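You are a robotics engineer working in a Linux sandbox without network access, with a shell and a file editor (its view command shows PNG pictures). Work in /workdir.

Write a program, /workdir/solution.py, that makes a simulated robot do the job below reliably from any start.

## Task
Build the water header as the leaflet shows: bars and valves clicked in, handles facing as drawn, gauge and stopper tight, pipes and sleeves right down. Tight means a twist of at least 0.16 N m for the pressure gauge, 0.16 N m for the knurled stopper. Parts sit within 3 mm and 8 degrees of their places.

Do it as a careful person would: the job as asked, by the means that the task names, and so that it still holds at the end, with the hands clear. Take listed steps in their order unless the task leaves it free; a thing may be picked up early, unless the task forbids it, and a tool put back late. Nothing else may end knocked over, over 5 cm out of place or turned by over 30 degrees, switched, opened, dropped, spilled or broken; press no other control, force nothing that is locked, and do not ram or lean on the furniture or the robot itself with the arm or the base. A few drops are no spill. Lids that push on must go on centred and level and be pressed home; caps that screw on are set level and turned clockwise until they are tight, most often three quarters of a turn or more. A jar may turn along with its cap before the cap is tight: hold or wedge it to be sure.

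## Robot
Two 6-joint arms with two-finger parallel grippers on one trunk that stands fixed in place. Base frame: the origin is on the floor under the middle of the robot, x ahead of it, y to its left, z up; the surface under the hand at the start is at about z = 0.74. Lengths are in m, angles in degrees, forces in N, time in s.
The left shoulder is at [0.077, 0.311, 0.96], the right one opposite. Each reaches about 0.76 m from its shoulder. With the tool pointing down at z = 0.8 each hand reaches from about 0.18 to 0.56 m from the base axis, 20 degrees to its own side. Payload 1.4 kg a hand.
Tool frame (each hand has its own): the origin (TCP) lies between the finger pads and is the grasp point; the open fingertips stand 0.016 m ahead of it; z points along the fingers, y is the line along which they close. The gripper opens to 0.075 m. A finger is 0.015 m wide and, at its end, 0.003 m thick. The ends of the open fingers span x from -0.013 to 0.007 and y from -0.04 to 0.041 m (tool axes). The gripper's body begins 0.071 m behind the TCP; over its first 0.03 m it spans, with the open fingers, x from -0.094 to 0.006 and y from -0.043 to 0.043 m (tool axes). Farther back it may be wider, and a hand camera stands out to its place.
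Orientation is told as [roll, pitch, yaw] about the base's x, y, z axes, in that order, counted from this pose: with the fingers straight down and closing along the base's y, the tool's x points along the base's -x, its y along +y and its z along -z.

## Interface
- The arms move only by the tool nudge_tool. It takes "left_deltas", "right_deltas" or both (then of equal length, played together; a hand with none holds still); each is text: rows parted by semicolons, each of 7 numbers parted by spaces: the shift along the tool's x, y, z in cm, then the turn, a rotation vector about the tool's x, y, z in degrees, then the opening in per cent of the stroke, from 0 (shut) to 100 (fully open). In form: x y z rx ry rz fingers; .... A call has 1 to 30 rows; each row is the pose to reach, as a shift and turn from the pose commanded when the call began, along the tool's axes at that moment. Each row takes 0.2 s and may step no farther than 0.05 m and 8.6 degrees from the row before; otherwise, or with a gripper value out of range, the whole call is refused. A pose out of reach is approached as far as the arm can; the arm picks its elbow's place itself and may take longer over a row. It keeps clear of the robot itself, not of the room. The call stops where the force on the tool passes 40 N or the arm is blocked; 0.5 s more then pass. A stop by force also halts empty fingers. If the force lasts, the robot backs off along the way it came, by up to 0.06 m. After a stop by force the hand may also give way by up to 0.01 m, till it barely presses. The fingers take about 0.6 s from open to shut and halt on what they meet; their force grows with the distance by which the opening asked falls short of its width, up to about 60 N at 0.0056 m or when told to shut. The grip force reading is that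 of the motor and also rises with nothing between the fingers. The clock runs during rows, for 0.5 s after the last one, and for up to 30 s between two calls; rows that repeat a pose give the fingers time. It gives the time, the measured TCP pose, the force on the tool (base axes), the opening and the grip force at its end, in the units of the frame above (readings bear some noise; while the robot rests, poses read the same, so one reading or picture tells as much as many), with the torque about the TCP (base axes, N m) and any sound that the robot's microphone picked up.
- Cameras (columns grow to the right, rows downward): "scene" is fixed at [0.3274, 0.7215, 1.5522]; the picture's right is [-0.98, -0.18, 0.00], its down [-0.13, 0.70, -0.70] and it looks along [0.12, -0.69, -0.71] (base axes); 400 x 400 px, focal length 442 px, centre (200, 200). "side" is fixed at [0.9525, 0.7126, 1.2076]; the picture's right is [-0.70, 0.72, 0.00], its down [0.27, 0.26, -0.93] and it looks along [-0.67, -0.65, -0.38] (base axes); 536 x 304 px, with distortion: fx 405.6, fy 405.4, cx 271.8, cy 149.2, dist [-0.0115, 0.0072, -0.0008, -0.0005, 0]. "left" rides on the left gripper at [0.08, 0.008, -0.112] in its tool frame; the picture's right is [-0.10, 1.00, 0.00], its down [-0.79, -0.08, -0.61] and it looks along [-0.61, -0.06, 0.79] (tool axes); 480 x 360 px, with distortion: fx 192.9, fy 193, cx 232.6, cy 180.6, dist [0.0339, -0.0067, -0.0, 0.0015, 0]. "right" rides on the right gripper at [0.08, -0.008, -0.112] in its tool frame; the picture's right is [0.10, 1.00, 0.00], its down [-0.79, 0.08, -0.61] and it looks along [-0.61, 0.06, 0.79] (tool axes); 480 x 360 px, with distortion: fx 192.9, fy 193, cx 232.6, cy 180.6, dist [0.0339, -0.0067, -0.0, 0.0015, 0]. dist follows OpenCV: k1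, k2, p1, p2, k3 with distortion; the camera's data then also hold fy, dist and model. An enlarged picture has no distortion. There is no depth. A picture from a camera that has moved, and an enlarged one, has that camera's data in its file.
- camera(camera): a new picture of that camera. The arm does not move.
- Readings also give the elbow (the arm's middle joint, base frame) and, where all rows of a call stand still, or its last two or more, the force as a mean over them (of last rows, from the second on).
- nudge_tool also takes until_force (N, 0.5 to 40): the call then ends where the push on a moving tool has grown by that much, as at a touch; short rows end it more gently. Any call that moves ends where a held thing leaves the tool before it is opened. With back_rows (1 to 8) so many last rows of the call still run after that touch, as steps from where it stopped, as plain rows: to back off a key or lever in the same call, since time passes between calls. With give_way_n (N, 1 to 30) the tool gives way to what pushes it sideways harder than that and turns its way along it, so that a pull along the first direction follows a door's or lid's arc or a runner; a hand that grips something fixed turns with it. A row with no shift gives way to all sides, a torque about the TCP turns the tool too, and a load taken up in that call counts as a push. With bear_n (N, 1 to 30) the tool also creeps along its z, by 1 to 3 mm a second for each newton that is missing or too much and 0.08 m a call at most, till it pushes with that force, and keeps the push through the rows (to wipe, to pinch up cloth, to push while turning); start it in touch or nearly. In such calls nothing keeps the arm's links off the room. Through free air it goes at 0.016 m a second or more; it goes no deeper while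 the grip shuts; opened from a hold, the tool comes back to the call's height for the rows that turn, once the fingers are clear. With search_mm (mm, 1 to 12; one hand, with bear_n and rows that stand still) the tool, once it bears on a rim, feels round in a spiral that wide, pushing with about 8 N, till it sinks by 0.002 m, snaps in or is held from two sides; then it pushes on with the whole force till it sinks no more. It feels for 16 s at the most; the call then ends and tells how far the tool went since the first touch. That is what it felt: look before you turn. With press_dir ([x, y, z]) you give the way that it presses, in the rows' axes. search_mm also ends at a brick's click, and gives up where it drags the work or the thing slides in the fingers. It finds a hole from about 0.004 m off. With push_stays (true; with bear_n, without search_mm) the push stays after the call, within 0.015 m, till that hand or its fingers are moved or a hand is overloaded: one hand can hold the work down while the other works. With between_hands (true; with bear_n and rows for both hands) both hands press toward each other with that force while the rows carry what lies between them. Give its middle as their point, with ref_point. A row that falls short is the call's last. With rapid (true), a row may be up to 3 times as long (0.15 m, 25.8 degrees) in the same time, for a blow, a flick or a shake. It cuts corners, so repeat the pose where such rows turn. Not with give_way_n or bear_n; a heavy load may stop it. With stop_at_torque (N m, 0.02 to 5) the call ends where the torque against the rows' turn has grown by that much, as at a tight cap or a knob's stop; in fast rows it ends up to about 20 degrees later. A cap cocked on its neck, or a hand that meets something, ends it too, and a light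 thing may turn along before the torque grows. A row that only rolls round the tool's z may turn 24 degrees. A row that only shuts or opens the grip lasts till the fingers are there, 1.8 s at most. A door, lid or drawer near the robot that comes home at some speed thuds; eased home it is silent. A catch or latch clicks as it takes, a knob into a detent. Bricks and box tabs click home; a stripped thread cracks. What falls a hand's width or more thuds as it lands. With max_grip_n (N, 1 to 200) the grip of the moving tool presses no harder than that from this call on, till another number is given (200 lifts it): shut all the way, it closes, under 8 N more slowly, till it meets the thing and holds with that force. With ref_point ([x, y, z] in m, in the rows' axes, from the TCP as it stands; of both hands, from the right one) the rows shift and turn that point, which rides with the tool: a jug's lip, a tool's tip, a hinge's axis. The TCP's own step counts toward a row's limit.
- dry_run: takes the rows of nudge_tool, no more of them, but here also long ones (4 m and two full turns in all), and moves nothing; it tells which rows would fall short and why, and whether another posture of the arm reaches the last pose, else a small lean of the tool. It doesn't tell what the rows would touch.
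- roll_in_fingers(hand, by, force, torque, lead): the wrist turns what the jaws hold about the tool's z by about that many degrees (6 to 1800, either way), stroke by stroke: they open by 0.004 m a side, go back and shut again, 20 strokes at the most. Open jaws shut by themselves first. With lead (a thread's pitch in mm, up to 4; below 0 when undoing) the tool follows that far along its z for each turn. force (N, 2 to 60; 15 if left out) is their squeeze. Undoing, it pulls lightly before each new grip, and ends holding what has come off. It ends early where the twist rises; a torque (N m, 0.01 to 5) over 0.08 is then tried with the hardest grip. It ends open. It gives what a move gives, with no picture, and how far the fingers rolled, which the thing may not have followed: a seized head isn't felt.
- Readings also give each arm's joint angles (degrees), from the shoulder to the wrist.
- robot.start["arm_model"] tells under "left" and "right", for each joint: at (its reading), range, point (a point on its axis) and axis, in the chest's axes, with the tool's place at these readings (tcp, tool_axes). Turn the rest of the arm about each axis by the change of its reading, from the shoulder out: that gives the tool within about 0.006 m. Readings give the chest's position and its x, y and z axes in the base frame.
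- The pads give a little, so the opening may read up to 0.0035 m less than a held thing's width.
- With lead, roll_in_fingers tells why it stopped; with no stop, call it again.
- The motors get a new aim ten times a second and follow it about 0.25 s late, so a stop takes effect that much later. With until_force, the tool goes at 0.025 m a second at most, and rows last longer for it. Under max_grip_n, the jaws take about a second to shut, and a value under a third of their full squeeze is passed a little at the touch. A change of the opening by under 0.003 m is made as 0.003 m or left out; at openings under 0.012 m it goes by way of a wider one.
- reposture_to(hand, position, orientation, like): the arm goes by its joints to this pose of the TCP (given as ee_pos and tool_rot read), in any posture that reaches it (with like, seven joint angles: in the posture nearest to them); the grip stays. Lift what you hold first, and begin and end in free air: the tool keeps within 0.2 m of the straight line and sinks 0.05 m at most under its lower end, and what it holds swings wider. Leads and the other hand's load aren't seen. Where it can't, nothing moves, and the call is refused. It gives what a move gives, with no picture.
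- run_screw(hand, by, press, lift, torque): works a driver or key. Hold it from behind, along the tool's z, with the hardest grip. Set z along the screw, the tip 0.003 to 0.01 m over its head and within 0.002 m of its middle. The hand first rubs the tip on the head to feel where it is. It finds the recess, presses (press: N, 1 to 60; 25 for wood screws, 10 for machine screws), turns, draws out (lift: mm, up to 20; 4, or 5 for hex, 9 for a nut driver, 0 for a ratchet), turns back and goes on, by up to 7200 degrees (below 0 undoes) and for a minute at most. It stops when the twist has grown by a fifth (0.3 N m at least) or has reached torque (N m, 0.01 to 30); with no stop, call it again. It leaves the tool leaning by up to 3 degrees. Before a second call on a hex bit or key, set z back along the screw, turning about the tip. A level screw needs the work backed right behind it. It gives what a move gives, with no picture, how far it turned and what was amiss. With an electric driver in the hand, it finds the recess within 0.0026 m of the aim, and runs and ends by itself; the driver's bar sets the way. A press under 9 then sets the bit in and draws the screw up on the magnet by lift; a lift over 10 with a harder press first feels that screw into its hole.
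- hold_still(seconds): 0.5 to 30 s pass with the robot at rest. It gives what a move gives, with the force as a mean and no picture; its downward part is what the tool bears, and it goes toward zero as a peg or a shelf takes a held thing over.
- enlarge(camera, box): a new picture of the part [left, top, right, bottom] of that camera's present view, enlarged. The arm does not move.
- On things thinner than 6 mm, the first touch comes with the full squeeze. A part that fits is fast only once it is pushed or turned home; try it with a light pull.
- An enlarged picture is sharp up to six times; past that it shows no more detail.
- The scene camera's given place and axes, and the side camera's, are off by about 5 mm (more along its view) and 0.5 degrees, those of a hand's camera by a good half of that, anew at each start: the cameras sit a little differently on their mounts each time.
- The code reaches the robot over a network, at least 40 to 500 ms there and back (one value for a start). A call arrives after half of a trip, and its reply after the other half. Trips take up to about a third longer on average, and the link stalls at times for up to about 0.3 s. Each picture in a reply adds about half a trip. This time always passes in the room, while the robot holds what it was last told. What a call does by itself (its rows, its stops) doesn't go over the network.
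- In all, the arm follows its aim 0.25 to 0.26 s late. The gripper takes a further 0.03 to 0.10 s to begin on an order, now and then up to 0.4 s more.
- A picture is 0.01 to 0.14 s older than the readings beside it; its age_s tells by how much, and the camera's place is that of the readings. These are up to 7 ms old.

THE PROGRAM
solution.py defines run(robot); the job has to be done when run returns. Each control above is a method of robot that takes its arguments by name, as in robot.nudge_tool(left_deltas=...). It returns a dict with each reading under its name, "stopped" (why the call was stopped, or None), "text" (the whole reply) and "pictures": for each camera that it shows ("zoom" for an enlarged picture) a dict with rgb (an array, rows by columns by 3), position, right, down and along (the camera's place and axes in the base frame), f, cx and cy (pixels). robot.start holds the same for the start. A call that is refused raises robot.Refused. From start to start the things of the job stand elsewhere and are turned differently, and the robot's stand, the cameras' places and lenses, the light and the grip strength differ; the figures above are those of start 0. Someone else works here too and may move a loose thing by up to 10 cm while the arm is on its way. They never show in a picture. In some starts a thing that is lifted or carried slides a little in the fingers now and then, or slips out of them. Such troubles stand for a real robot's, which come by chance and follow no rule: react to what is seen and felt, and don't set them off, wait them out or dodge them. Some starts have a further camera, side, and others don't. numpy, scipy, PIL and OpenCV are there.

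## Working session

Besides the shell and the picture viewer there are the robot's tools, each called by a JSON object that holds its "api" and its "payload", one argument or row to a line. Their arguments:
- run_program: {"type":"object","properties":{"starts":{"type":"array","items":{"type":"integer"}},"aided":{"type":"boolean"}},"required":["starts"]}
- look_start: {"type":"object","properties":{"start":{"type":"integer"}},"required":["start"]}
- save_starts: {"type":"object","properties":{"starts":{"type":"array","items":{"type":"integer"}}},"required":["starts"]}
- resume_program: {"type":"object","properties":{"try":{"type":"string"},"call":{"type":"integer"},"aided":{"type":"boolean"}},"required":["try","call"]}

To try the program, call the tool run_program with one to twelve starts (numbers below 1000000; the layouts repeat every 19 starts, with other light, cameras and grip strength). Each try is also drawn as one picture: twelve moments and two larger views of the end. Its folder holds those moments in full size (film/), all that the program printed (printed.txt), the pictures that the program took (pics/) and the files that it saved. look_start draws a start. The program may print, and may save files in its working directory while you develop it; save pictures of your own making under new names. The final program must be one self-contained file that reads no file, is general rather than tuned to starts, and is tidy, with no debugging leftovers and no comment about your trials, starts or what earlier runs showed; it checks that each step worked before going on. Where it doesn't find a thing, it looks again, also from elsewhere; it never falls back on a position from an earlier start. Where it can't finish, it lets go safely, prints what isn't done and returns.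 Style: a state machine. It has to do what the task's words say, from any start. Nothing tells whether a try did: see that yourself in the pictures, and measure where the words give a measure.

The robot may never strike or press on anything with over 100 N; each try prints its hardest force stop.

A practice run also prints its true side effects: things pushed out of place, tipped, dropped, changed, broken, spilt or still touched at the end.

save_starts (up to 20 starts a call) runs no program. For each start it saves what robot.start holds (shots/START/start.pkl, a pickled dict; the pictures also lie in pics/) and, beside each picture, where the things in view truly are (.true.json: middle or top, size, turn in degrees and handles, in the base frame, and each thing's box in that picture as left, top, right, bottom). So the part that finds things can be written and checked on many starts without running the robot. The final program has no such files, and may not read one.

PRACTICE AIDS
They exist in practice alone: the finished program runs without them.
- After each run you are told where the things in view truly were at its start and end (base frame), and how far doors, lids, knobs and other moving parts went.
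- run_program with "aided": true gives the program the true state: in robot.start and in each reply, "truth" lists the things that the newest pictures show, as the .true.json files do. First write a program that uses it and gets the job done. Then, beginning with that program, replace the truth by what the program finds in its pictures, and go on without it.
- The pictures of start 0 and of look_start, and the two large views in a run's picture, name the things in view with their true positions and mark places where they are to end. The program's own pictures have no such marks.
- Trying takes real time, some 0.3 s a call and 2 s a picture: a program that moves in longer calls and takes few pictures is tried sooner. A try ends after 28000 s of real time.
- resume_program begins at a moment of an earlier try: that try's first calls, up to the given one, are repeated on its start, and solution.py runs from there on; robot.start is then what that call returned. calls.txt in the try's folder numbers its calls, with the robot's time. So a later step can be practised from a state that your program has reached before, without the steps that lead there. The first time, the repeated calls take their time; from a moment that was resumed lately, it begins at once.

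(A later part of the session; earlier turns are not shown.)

View /workdir/tmp/m.png

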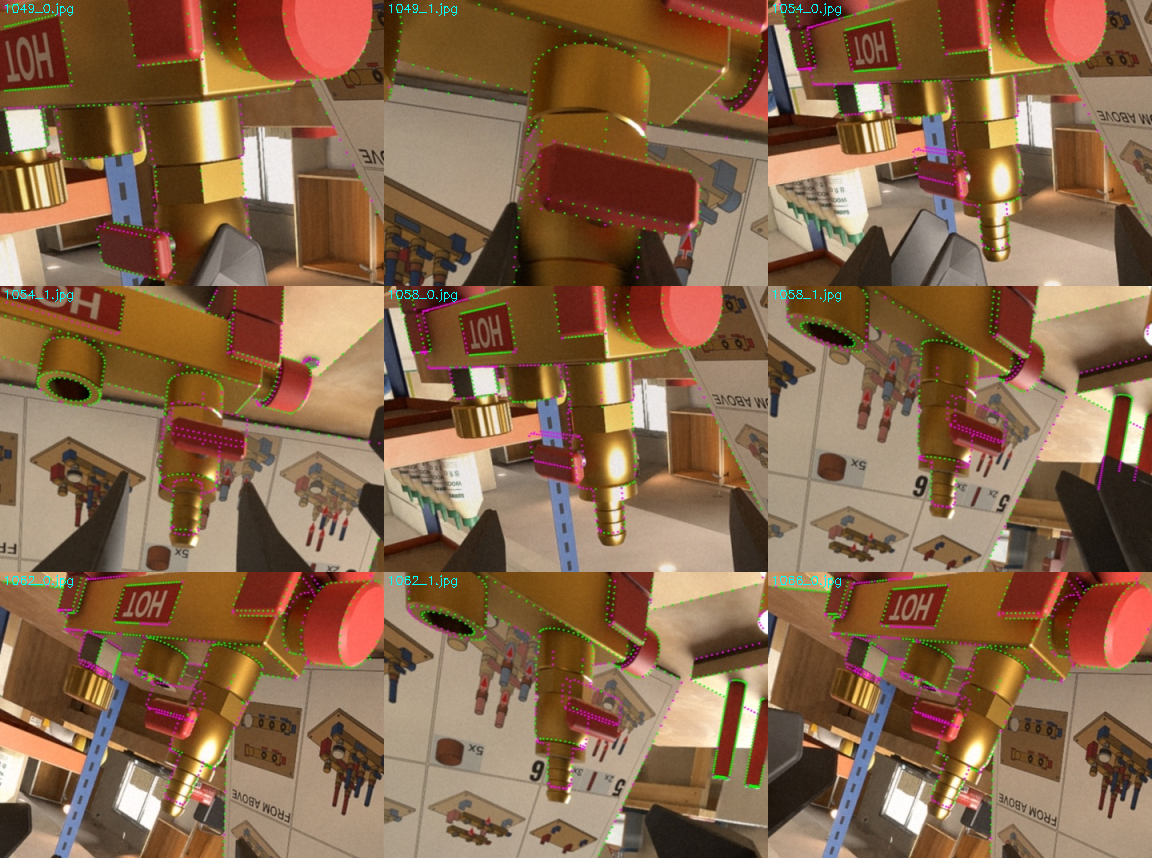

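```bash
cd /workdir && ./S 040 | cut -c1-900; cat src/40_plan.py
```

```text
== 040_start40
24 26s r36 SURVEY
  parts cold bar(334 303 762 t93)32 MISSING []
64 87s hot bar(507 298 777 t0) l c1.9 w23 -48/30>-30/30: . . . . ^ . . . . v (-2.0 1.8 d-3.1) . . v (-.3 -.2 d-1.3) P14 (.3 3.9 d16.3) . . . ^ . ^ . ^ . ^ . v (-.1 .8 d8.9) |F@171 P14 (.2 .5 d17.1) SNAP P22 (.5 .1 d18.2) EX T s.68/1321 (.6 .2 d18.2 r-.1 .5 -.3) T
182 206s cold bar(334 303 762 t94) r c6.1 w23 43/45>157/31 BENCH: BLK
207 248s cold bar(309 -149 761 t0) r c0.1 w23 32/10>30/10: . . . v (-.4 -.5 d7.1) |F@240 SNAP P14 (-.1 .0 d18.0) EX T s.60/1842 (-.1 0 d18.0 r.0 -.1 -.1) T
248 290s stopper(588 -400 759 t0) r c3.1 w27 -14/25>44/25: . . . . . . . ^ . v (2.9 1.4 d-13.0) . . . . v (2.3 .7 d-18.2) . . v (.7 .3 d-12.8) . . v (1.0 .4 d-3.6) . . v (1.6 .6 d-9.1) . . . . . v (.8 .4 d-12.9)
399 415s r778 *** SETBACK the stopper doesn't go into its seat
399 415s r778 RECOVER
407 435s r813 SURVEY
  parts  MISSING []
448 501s stopper(352 168 756 t0) r c1.1 w27 60/30>15/30: . . . . . . . ^ . v (-4.8 -2.2 d-2.4) . . . . . . . v (.2 .5 d-13.0) . v (-.6 .4 d-6.7) . . . . . . v (1.5 .7 d-11.8) . . . . . . . v (.3 -.1 d-11.0) . . . . . . . v (.9 .7 d-13.4)
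653 674s r1218 *** SETBACK the stopper doesn't go into its seat
653 674s r1218 RECOVER
661 692s r1247 SURVEY
  parts  MISSING []
702 758s stopper(347 160 755 t0) l c1.5 w27 -60/45>-15/45: . . ^ . . . . . . v (11.7 17.9 d-4.3) . . . . . . . v (13.3 14.5 d-10.9) . . . . . . . v (12.9 17.4 d-4.3) . . . . . . . v (13.9 14.3 d-9.4) . . . . . . . v (11.6 15.2 d4.2) . ^ . . . . . . v (14.0 20.5 d10.7)
975 1083s r1891 *** SETBACK the stopper doesn't go into its seat
975 1083s r1891 RECOVER
983 1100s r1918 SURVEY
  parts  MISSING []
1024 1163s stopper(361 9 756 t0) l c2.2 w27 -45/50>-30/50:
1039 1208s r2058 *** SETBACK the fingers didn't close on the stopper as they should
1039 1208s r2058 END done 2 of 19
== 040_start41
24 30s r36 SURVEY
  parts hot bar(491 383 777 t1)31 cold bar(367 255 761 t89)27 blue valve(446 -304 779 t0)24 sleeve(491 -48 760 t0)22 MISSING ['gauge']
64 100s sleeve(491 -48 760 t0) r c1.8 w19 0/10>45/10 BENCH:
86 160s hot bar(491 383 777 t1) l c0.8 w23 -22/20>-30/20: . . ^ . . ^ . . . v (-.6 .7 d-1.0) P14 (.4 .5 d16.3) |F@136 SNAP P14 (.8 .2 d18.6) EX T s.60/1623 (.6 .0 d18.4 r.0 .2 -.1) T
144 220s cold bar(367 255 762 t91) r c5.5 w23 22/51>150/40 BENCH:
169 262s cold bar(260 8 761 t0) l c0.1 w23 -59/10>-30/10: . . . . ^ . . . . v (-.3 1.7 d12.9) |F@225 SNAP P14 (.1 .5 d18.7) EX T s.57/1908 (.2 .3 d18.7 r-.3 .3 -.3) T
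233 332s stopper(752 -305 754 t0) r c2.7 w27 0/50>59/50: t.09
240 346s r567 *** SETBACK the stopper doesn't show where it should
240 346s r567 RECOVER
240 346s r567 SURVEY
  parts stopper(721 -303 758 t113)26 sleeve(395 -214 764 t0)19 MISSING ['gauge']
280 419s r681 INSPECT stopper(721 -303 758 t113) q 0.26
  parts sleeve(395 -214 764 t0)19 stopper(731 -309 752 t62)34 MISSING ['gauge']
290 461s stopper(731 -309 752 t62) r c10.3 w27 -28/48>-150/15 BENCH:
314 502s stopper(296 -159 755 t0) l c0.8 w27 -59/30>-16/30: . . . . v (1.0 -.6 d7.3) |F@352 0:.08 14:.14 14:.13 14:.14 14:.11 14:.11 14:.09 14:.14 14:.13 14:.12 14:.12 14:.10 14:.09 14:.13 14:.12 14:.16 19:.16 25:.15 14:.30 19:.30 25:.38 27:.37 EX F s.64/209 (.3 -2.7 d11.2 r-4.1 .5 .0) F
467 763s r1167 *** SETBACK the stopper isn't in its seat
467 763s r1167 RECOVER
467 763s r1167 SURVEY
  parts blue valve(463 -204 778 t0)23 gauge(735 -163 761 t0)15 sleeve(496 -449 757 t45)19 MISSING ['stopper']
505 833s r1278 INSPECT gauge(735 -163 761 t0) q 0.15
  parts blue valve(463 -204 778 t0)23 sleeve(496 -449 757 t45)19 gauge(735 -162 762 t0)11 MISSING ['stopper']
515 881s gauge(735 -162 762 t0) r c1.7 w47 -0/55>59/55: {529  stopped in row 6 (right hand): the held thing left the tool; the commanded pose is now the measured one}
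529 911s r1370 *** SETBACK the right arm was stopped on its way
529 911s r1370 RECOVER
530 912s r1371 SURVEY
  parts gauge(701 -124 763 t89)35 blue valve(463 -205 778 t0)24 red valve(430 -402 780 t0)21 blue valve(446 -304 779 t0)20 MISSING ['stopper']
568 983s r1484 SURVEY
  parts gauge(702 -125 763 t89)39 blue valve(462 -205 778 t0)23 blue valve(445 -304 779 t0)23 sleeve(300 -80 750 t83)28 MISSING ['stopper']
608 1079s r1617 SURVEY
  parts gauge(701 -124 763 t89)40 blue valve(454 -253 778 t0)24 MISSING ['stopper']
644 1162s r1727 SURVEY
  parts gauge(702 -124 763 t89)37 sleeve(301 -79 748 t0)18 MISSING ['stopper']
682 1252s r1840 INSPECT gauge(702 -124 763 t89) q 0.37
  parts sleeve(301 -79 748 t0)18 gauge(697 -129 766 t90)17 MISSING ['stopper']
691 1292s gauge(697 -129 766 t90) r c10.4 w47 2/33>90/10 BENCH:
717 1348s gauge(254 135 763 t90) l c1.6 w47 90/35>-15/55: . . . . . . ^ . . v (11.4 -4.8 d-.8) . ^ . . . . . . v (1.8 -.2 d5.7) |F@807 0:.11 POP BLK 8:.14 OOR 8:.14 BLK 8:.19 11:.11 SNAP OOR 8:.15 BLK 8:.19 11:.11 8:.15 BLK 8:.08 {860  stopped in row 18 (left hand): the held thing left the tool; the commanded pose is now the measured one} 8:.11 BLK 8:.22 11:.10 BLK 8:.10 POP FORCE 8:-.28 BLK 8:1.58 FORCE {890  stopped in row 7 (left hand): the force on the tool passed its limit at 40 N (the readings are from after the} 9:1.85 EX T s.54/394 (0 .7 d6.6 r-.4 .5 -.0) F
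906 1668s gauge(456 -49 818 t0) r c0.2 w47 58/10>56/11: . |F@922 0:.06 8:.09 8:.10 8:.11 8:.14 11:.11 8:.23 11:.30 12:.29 16:.30 16:.44 EX T s.71/478 (-.2 -.1 d9.7 r-.4 .7 -.0) T
982 1828s red valve(437 -351 778 t1) r c1.6 w24 7/45>15/45: . . . . ^ . . . . v (-.6 1.0 d-2.8) SNAP P10 (-.5 .3 d12.8) |F@1046 P10 (-.4 .0 d12.6) EX F s.25/328 (-.7 .2 d19.4 r1.3 -.3 1.4) T
1066 1925s r2877 *** SETBACK the red valve isn't in its seat
1066 1925s r2877 END done 3 of 19
== 040_start46
24 34s r40 SURVEY
  parts cold bar(303 261 760 t71)52 blue valve(594 -65 769 t35)30 red valve(589 -438 753 t90)34 MISSING []
60 97s hot bar(440 392 778 t0) l c2.0 w23 -3/35>-14/35: . . . . v (.2 -.2 d.4) P14 (.2 3.5 d16.7) . ^ . ^ . ^ . ^ . ^ . ^ . v (.6 7.4 d15.9) . ^ . ^ . ^ . ^ . ^ . ^ . v (.3 9.7 d16.2) . ^ . ^ . ^ . ^ . ^ . ^ . v (-17.4 11.7 d-1.8) . ^ . . ^ . ^ . ^ . ^ . ^ . . ^ . ^ . ^ . ^ . ^ . ^ . ^ .
222 269s r510 *** SETBACK the hot bar doesn't go into its seat
222 269s r510 RECOVER
230 293s r560 SURVEY
  parts cold bar(302 261 760 t70)51 hot bar(316 13 762 t1)42 blue valve(554 -175 779 t0)22 blue valve(594 -66 769 t35)19 red valve(555 -275 779 t0)19 red valve(591 -440 753 t91)17 blue valve(554 -225 779 t0)19 sleeve(484 -126 764 t0)14 sleeve(486 -327 764 t0)14 sleeve(485 -277 764 t0)11 MISSING ['sleeve', 'sleeve']
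257 346s hot bar(316 13 762 t1) l c2.4 w23 -77/35>-44/35: . . . . . v (.2 .4 d1.2) P14 (.2 2.3 d15.8) |F@297 P14 (.5 2.3 d15.8) P22 (.6 2.2 d15.9) BLK P28! (.6 2.0 d16.1) BLK P34! (.5 1.9 d16.0) SNAP OOR P40! (.4 .1 d18.1) BLK EX T s.57/1191 (.5 .2 d18.1 r0 -.5 -.0) T
317 441s cold bar(302 261 761 t70) l c7.4 w23 -161/33>-136/34 BENCH:
344 491s cold bar(321 172 761 t1) l c0.6 w23 -29/21>-29/20: . . . . v (.4 .5 d1.2) P14 (.3 .2 d17.8) |F@381 P14 (.4 .2 d17.9) P22 (.5 .0 d17.9) SNAP P28 (.7 .5 d19.1) EX T s.65/1866 (.7 .4 d19.1 r-.1 -.3 -.0) T
395 555s stopper(636 -274 759 t1) r c5.2 w27 59/49>60/50: . . . ^ . . . . v (-.4 -.8 d4.7) |F@445 0:.06 14:.11 14:.26 19:.13 14:.11 14:.12 14:.12 14:.15 19:.15 25:.16 34:.10 14:.11 14:.10 14:.09 14:.13 14:.13 14:.10 14:.14 19:.12 14:.15 19:.13 14:.10 14:.10 14:.11 14:.14 19:.11 14:.15 19:.15 25:.13 OOR 14:.12 OOR
597 898s r1539 *** SETBACK the stopper is no longer between the fingers
597 898s r1539 RECOVER EX T s.66/195 (.4 .1 d9.2 r1.0 -1.4 -.0) T
607 910s stopper(609 27 829 t2) l c0.9 w27 -4/45>1/44: t.31 t.32 . |F@623 0:.10 14:.08 14:.11 14:.21
645 993s r1664 *** SETBACK the stopper is no longer between the fingers
645 993s r1664 RECOVER EX T s.62/170 (1.4 -1.2 d11.4 r-3.8 -1.2 .0) T
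650 998s stopper(610 27 827 t3) l c1.6 w27 -27/57>-29/54: . |F@668 0:.11 14:.25 19:.30 25:.42 27:.36 EX T s.71/185 (-.7 -.4 d10.3 r.5 -.6 -.0) T
698 1084s gauge(634 -174 767 t1) r c0.8 w47 14/31>61/30: . . ^ . . . . v (.7 .7 d.1) . . . v (.3 -.1 d-2.8) . . . . . . . v (-2.7 -1.8 d-3.5) . . v (.3 .5 d.2) . . . v (-2.1 -1.9 d-1.4) . . . . . . . v (.2 -.5 d-4.8)
866 1263s r2111 *** SETBACK the gauge doesn't go into its seat
866 1263s r2111 END done 3 of 19
== 040_start93
24 26s r34 SURVEY
  parts cold bar(390 288 770 t92)52 red valve(512 -432 758 t88)31 MISSING []
60 82s hot bar(463 430 777 t0) l c1.7 w23 -8/30>-15/30: . . ^ . . v (.3 .4 d.2) P14 (.4 2.5 d16.2) . ^ . ^ . ^ . ^ . ^ . ^ . v (-24.7 11.8 d-1.3) . ^ . ^ . ^ . ^ . . ^ . v (-21.7 8.6 d-1.7) . ^ . ^ . ^ . ^ . ^ . ^ . v (-27.8 10.6 d-2.2) . ^ . ^ . ^ . ^ . ^ . ^ . ^ . . ^ . ^ . ^ . ^ . ^ . ^ . ^ .
224 207s r416 *** SETBACK the hot bar doesn't go into its seat
224 207s r416 RECOVER
232 227s r455 SURVEY
  parts cold bar(390 288 770 t91)50 red valve(513 -432 759 t89)35 MISSING []
269 284s hot bar(352 20 761 t0) l c2.0 w23 -75/30>-45/30: t.02
273 305s r573 *** SETBACK the hot bar doesn't show where it should
273 305s r573 RECOVER
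273 305s r573 SURVEY
  parts cold bar(391 289 769 t90)48 hot bar(365 108 761 t1)46 red valve(514 -435 757 t87)27 blue valve(461 -234 778 t0)21 sleeve(390 -282 764 t0)24 sleeve(389 -332 764 t0)20 MISSING []
306 360s hot bar(365 108 761 t1) l c2.1 w23 -76/30>-45/30: . . ^ . . . . ^ . . v (.9 -.3 d-9.7) P14 (-6.1 1.8 d-1.4) . ^ . ^ . . ^ . . . v (-2.0 .1 d-2.1) . . . . . . . v (-1.8 .6 d-.6) . . . . . . . v (-1.4 .1 d-1.5) P14 (0 4.4 d16.5) . . . . . v (3.0 -1.6 d-25.7) . . . . . . v (2.3 -.4 d-19.9)
523 532s r1023 *** SETBACK the hot bar doesn't go into its seat
523 532s r1023 RECOVER
531 553s r1061 SURVEY
  parts cold bar(390 287 770 t90)46 red valve(513 -432 759 t89)31 sleeve(392 -231 764 t0)24 sleeve(391 -281 764 t0)24 MISSING []
568 612s hot bar(348 13 761 t0) r c2.6 w23 44/50>45/50: . . . . . . . ^ . v (-3.1 -2.1 d-14.5) BLK . . . . . . . v (2.0 1.6 d-14.7) BLK . . . . . . . v (3.7 2.3 d-29.7) BLK . . . v (4.8 3.1 d-20.5) BLK . . . . v (6.0 4.0 d-28.0) BLK . . . . . . . v (4.0 2.7 d-32.7) BLK
765 783s r1513 *** SETBACK the hot bar doesn't go into its seat
765 783s r1513 END done 0 of 19
# ---------------------------------------------------------------- ways

def clearances(arm, frames, opening, scene, load=None):
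    """For each tool frame, the least room between the arm and the scene (30 mm at most)."""
    out = [np.zeros(0)]
    for start in range(0, len(frames), 200):
        points, radii = arm.probes(frames[start:start + 200], opening, load)
        wide = radii > 10 * MM
        out.append(np.minimum((scene.distance(points[:, wide], 0.075) - radii[wide]).min(1),
                              (scene.distance(points[:, ~wide], 0.034) - radii[~wide]).min(1)))
    return np.minimum(np.concatenate(out), 0.03)


class Router:
    """Finds a path of joint readings that keeps an arm and its load clear of a scene."""

    ROOM = 22 * MM

    def __init__(self, arm, scene):
        self.arm, self.scene, self.load = arm, scene, arm.load()
        self.opening = max(arm.width, arm.opening)

    def room(self, path):
        return clearances(self.arm, self.arm.model.frame(path), self.opening, self.scene, self.load)

    def raised(self, q, height, way=Z):
        """The farthest of a few poses straight above q, or along another way, that is within reach."""
        frames = shifted(self.arm.model.frame(q), np.outer([1, 0.7, 0.4], height * way))
        return next((p for p in self.arm.model.joints(frames) if slack(p) > 2 * DEG), q)

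    def leg(self, a, b):
        frames = tool_frame(self.arm.hand, np.linspace(a, b, 9))
        steps = difference(frames[1:], frames[:-1])
        length = np.maximum(norm(steps[:, :3]), 0.3 * norm(steps[:, 3:])).sum()
        return np.linspace(a, b, int(length / 0.011) + 2)[1:]

    def candidates(self, start, goal):
        yield []
        for first, second in ((0.04, 0.04), (0.09, 0.04), (0.04, 0.09), (0.1, 0.1), (0.17, 0.17)):
            yield [self.raised(start, first), self.raised(goal, second)]
        for i in range(50):
            ends = [self.raised(q, RNG.uniform(0.02, 0.12), blend(pose(Z), pose(-frame[:3, 2]), RNG.random())[:3, 3])
                    for q, frame in ((start, self.arm.frame), (goal, self.arm.model.frame(goal)))]
            middle = np.mean(ends, 0) - np.array([0, 15, 0, 0, 0, 0]) * DEG + RNG.normal(size=6) * (8 + i / 2) * DEG
            if slack(middle) > 3 * DEG:
                yield [ends[0], middle, ends[1]]

    def route(self, start, goal):
        ends = self.room(np.array([start, goal]))
        best, least = None, 12 * MM
        for stops in self.candidates(start, goal):
            stops = [start] + stops + [goal]
            path = np.vstack([self.leg(a, b) for a, b in zip(stops, stops[1:])])
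            index = np.arange(len(path))
            needed = np.minimum(self.ROOM, np.minimum(ends[0] + 2 * MM * index, ends[1] + 2 * MM * index[::-1]) - MM)
            room = self.room(path)
            lack = (needed - room).max()
            if lack < least and (room > np.minimum(needed, 8 * MM) - 2 * MM).all():
                best, least = self.thinned(path, room), lack
            if least <= 0:
                break
        return best

    @staticmethod
    def thinned(path, room):
        """Fewer, longer rows where there is room; short ones near things and at the end."""
        chosen = [len(path) - 1]
        while chosen[-1] > 0:
            near = room[max(chosen[-1] - 6, 0):chosen[-1] + 4].min()
            chosen.append(max(chosen[-1] - int(np.clip(near / (7 * MM), 1, min(4, len(chosen)))), 0))
        return path[chosen[::-1]]
```

```bash
cd /workdir && awk -F'[][ ]' '$2>=800 && $2<=826' runs/040_start41/log.txt | cut -c1-420; ls runs/040_start41/fit | awk -F_ '$1>=800 && $1<=925' | tr '\n' ' '; ls runs/040_start41/film; cd runs/040_start41/fit; /workdir/M 2 1 0807_0.jpg 0807_1.jpg
```

```text
[801 1444s r2143]   watch sup 0.60/0.35 xy 3.4 -2.7 depth -15.4 rot -0.7 -1.1 0.0 land 0.18 0.56
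[804 1446s r2148]   watch sup 0.58/0.35 xy 3.2 -2.4 depth -14.5 rot -0.7 -0.6 -0.0 land 0.10 0.67
[805 1448s r2150]   swing 2.6 F [-8.   5.2 12.9]
[807 1448s r2154]   watch sup 0.46/0.31 xy 1.8 -0.2 depth 5.7 rot -1.1 -1.2 -0.0 
[807 1448s r2154] FASTEN
[812 1459s r2172]   stroke 30 deg grip 0 twist 0.11
[813 1462s r2176]    call nudge_tool left {} F [-2.0, 4.4, 1.5] w 0.0626 | heard: pop / stopped in row 10 (left hand): the arm was blocked (hand on something outside); the commanded pose is now the measured one
[817 1472s r2194]   stroke 102 deg grip 8 twist 0.14
[822 1486s r2217]    call nudge_tool left {'max_grip_n': 200} F [2.2, 0.2, 0.1] w 0.0621 | left hand out of reach, approached as far as the arm can: row 1 (row 1: the arm can't take that pose from this posture; short by 0.0 m and 4.0 degrees)
[822 1486s r2217]   stroke 102 deg grip 8 twist 0.14
[823 1488s r2221]    call nudge_tool left {} F [0.9, 3.6, -2.5] w 0.0627 | stopped in row 10 (left hand): the arm was blocked (hand on something outside); the commanded pose is now the measured one
0801_0.jpg 0801_1.jpg 0804_0.jpg 0804_1.jpg 0807_0.jpg 0807_1.jpg 0897_0.jpg 0897_1.jpg 0899_0.jpg 0901_0.jpg 0901_1.jpg 0904_0.jpg 0906_0.jpg 0906_1.jpg 0911_0.jpg 0912_0.jpg 0914_0.jpg 0920_0.jpg 0922_0.jpg 0922_1.jpg 00_0s.png
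01_48s.png
02_100s.png
03_175s.png
04_273s.png
05_419s.png
06_651s.png
07_869s.png
08_1075s.png
09_1283s.png
10_1583s.png
11_1926s.png
```

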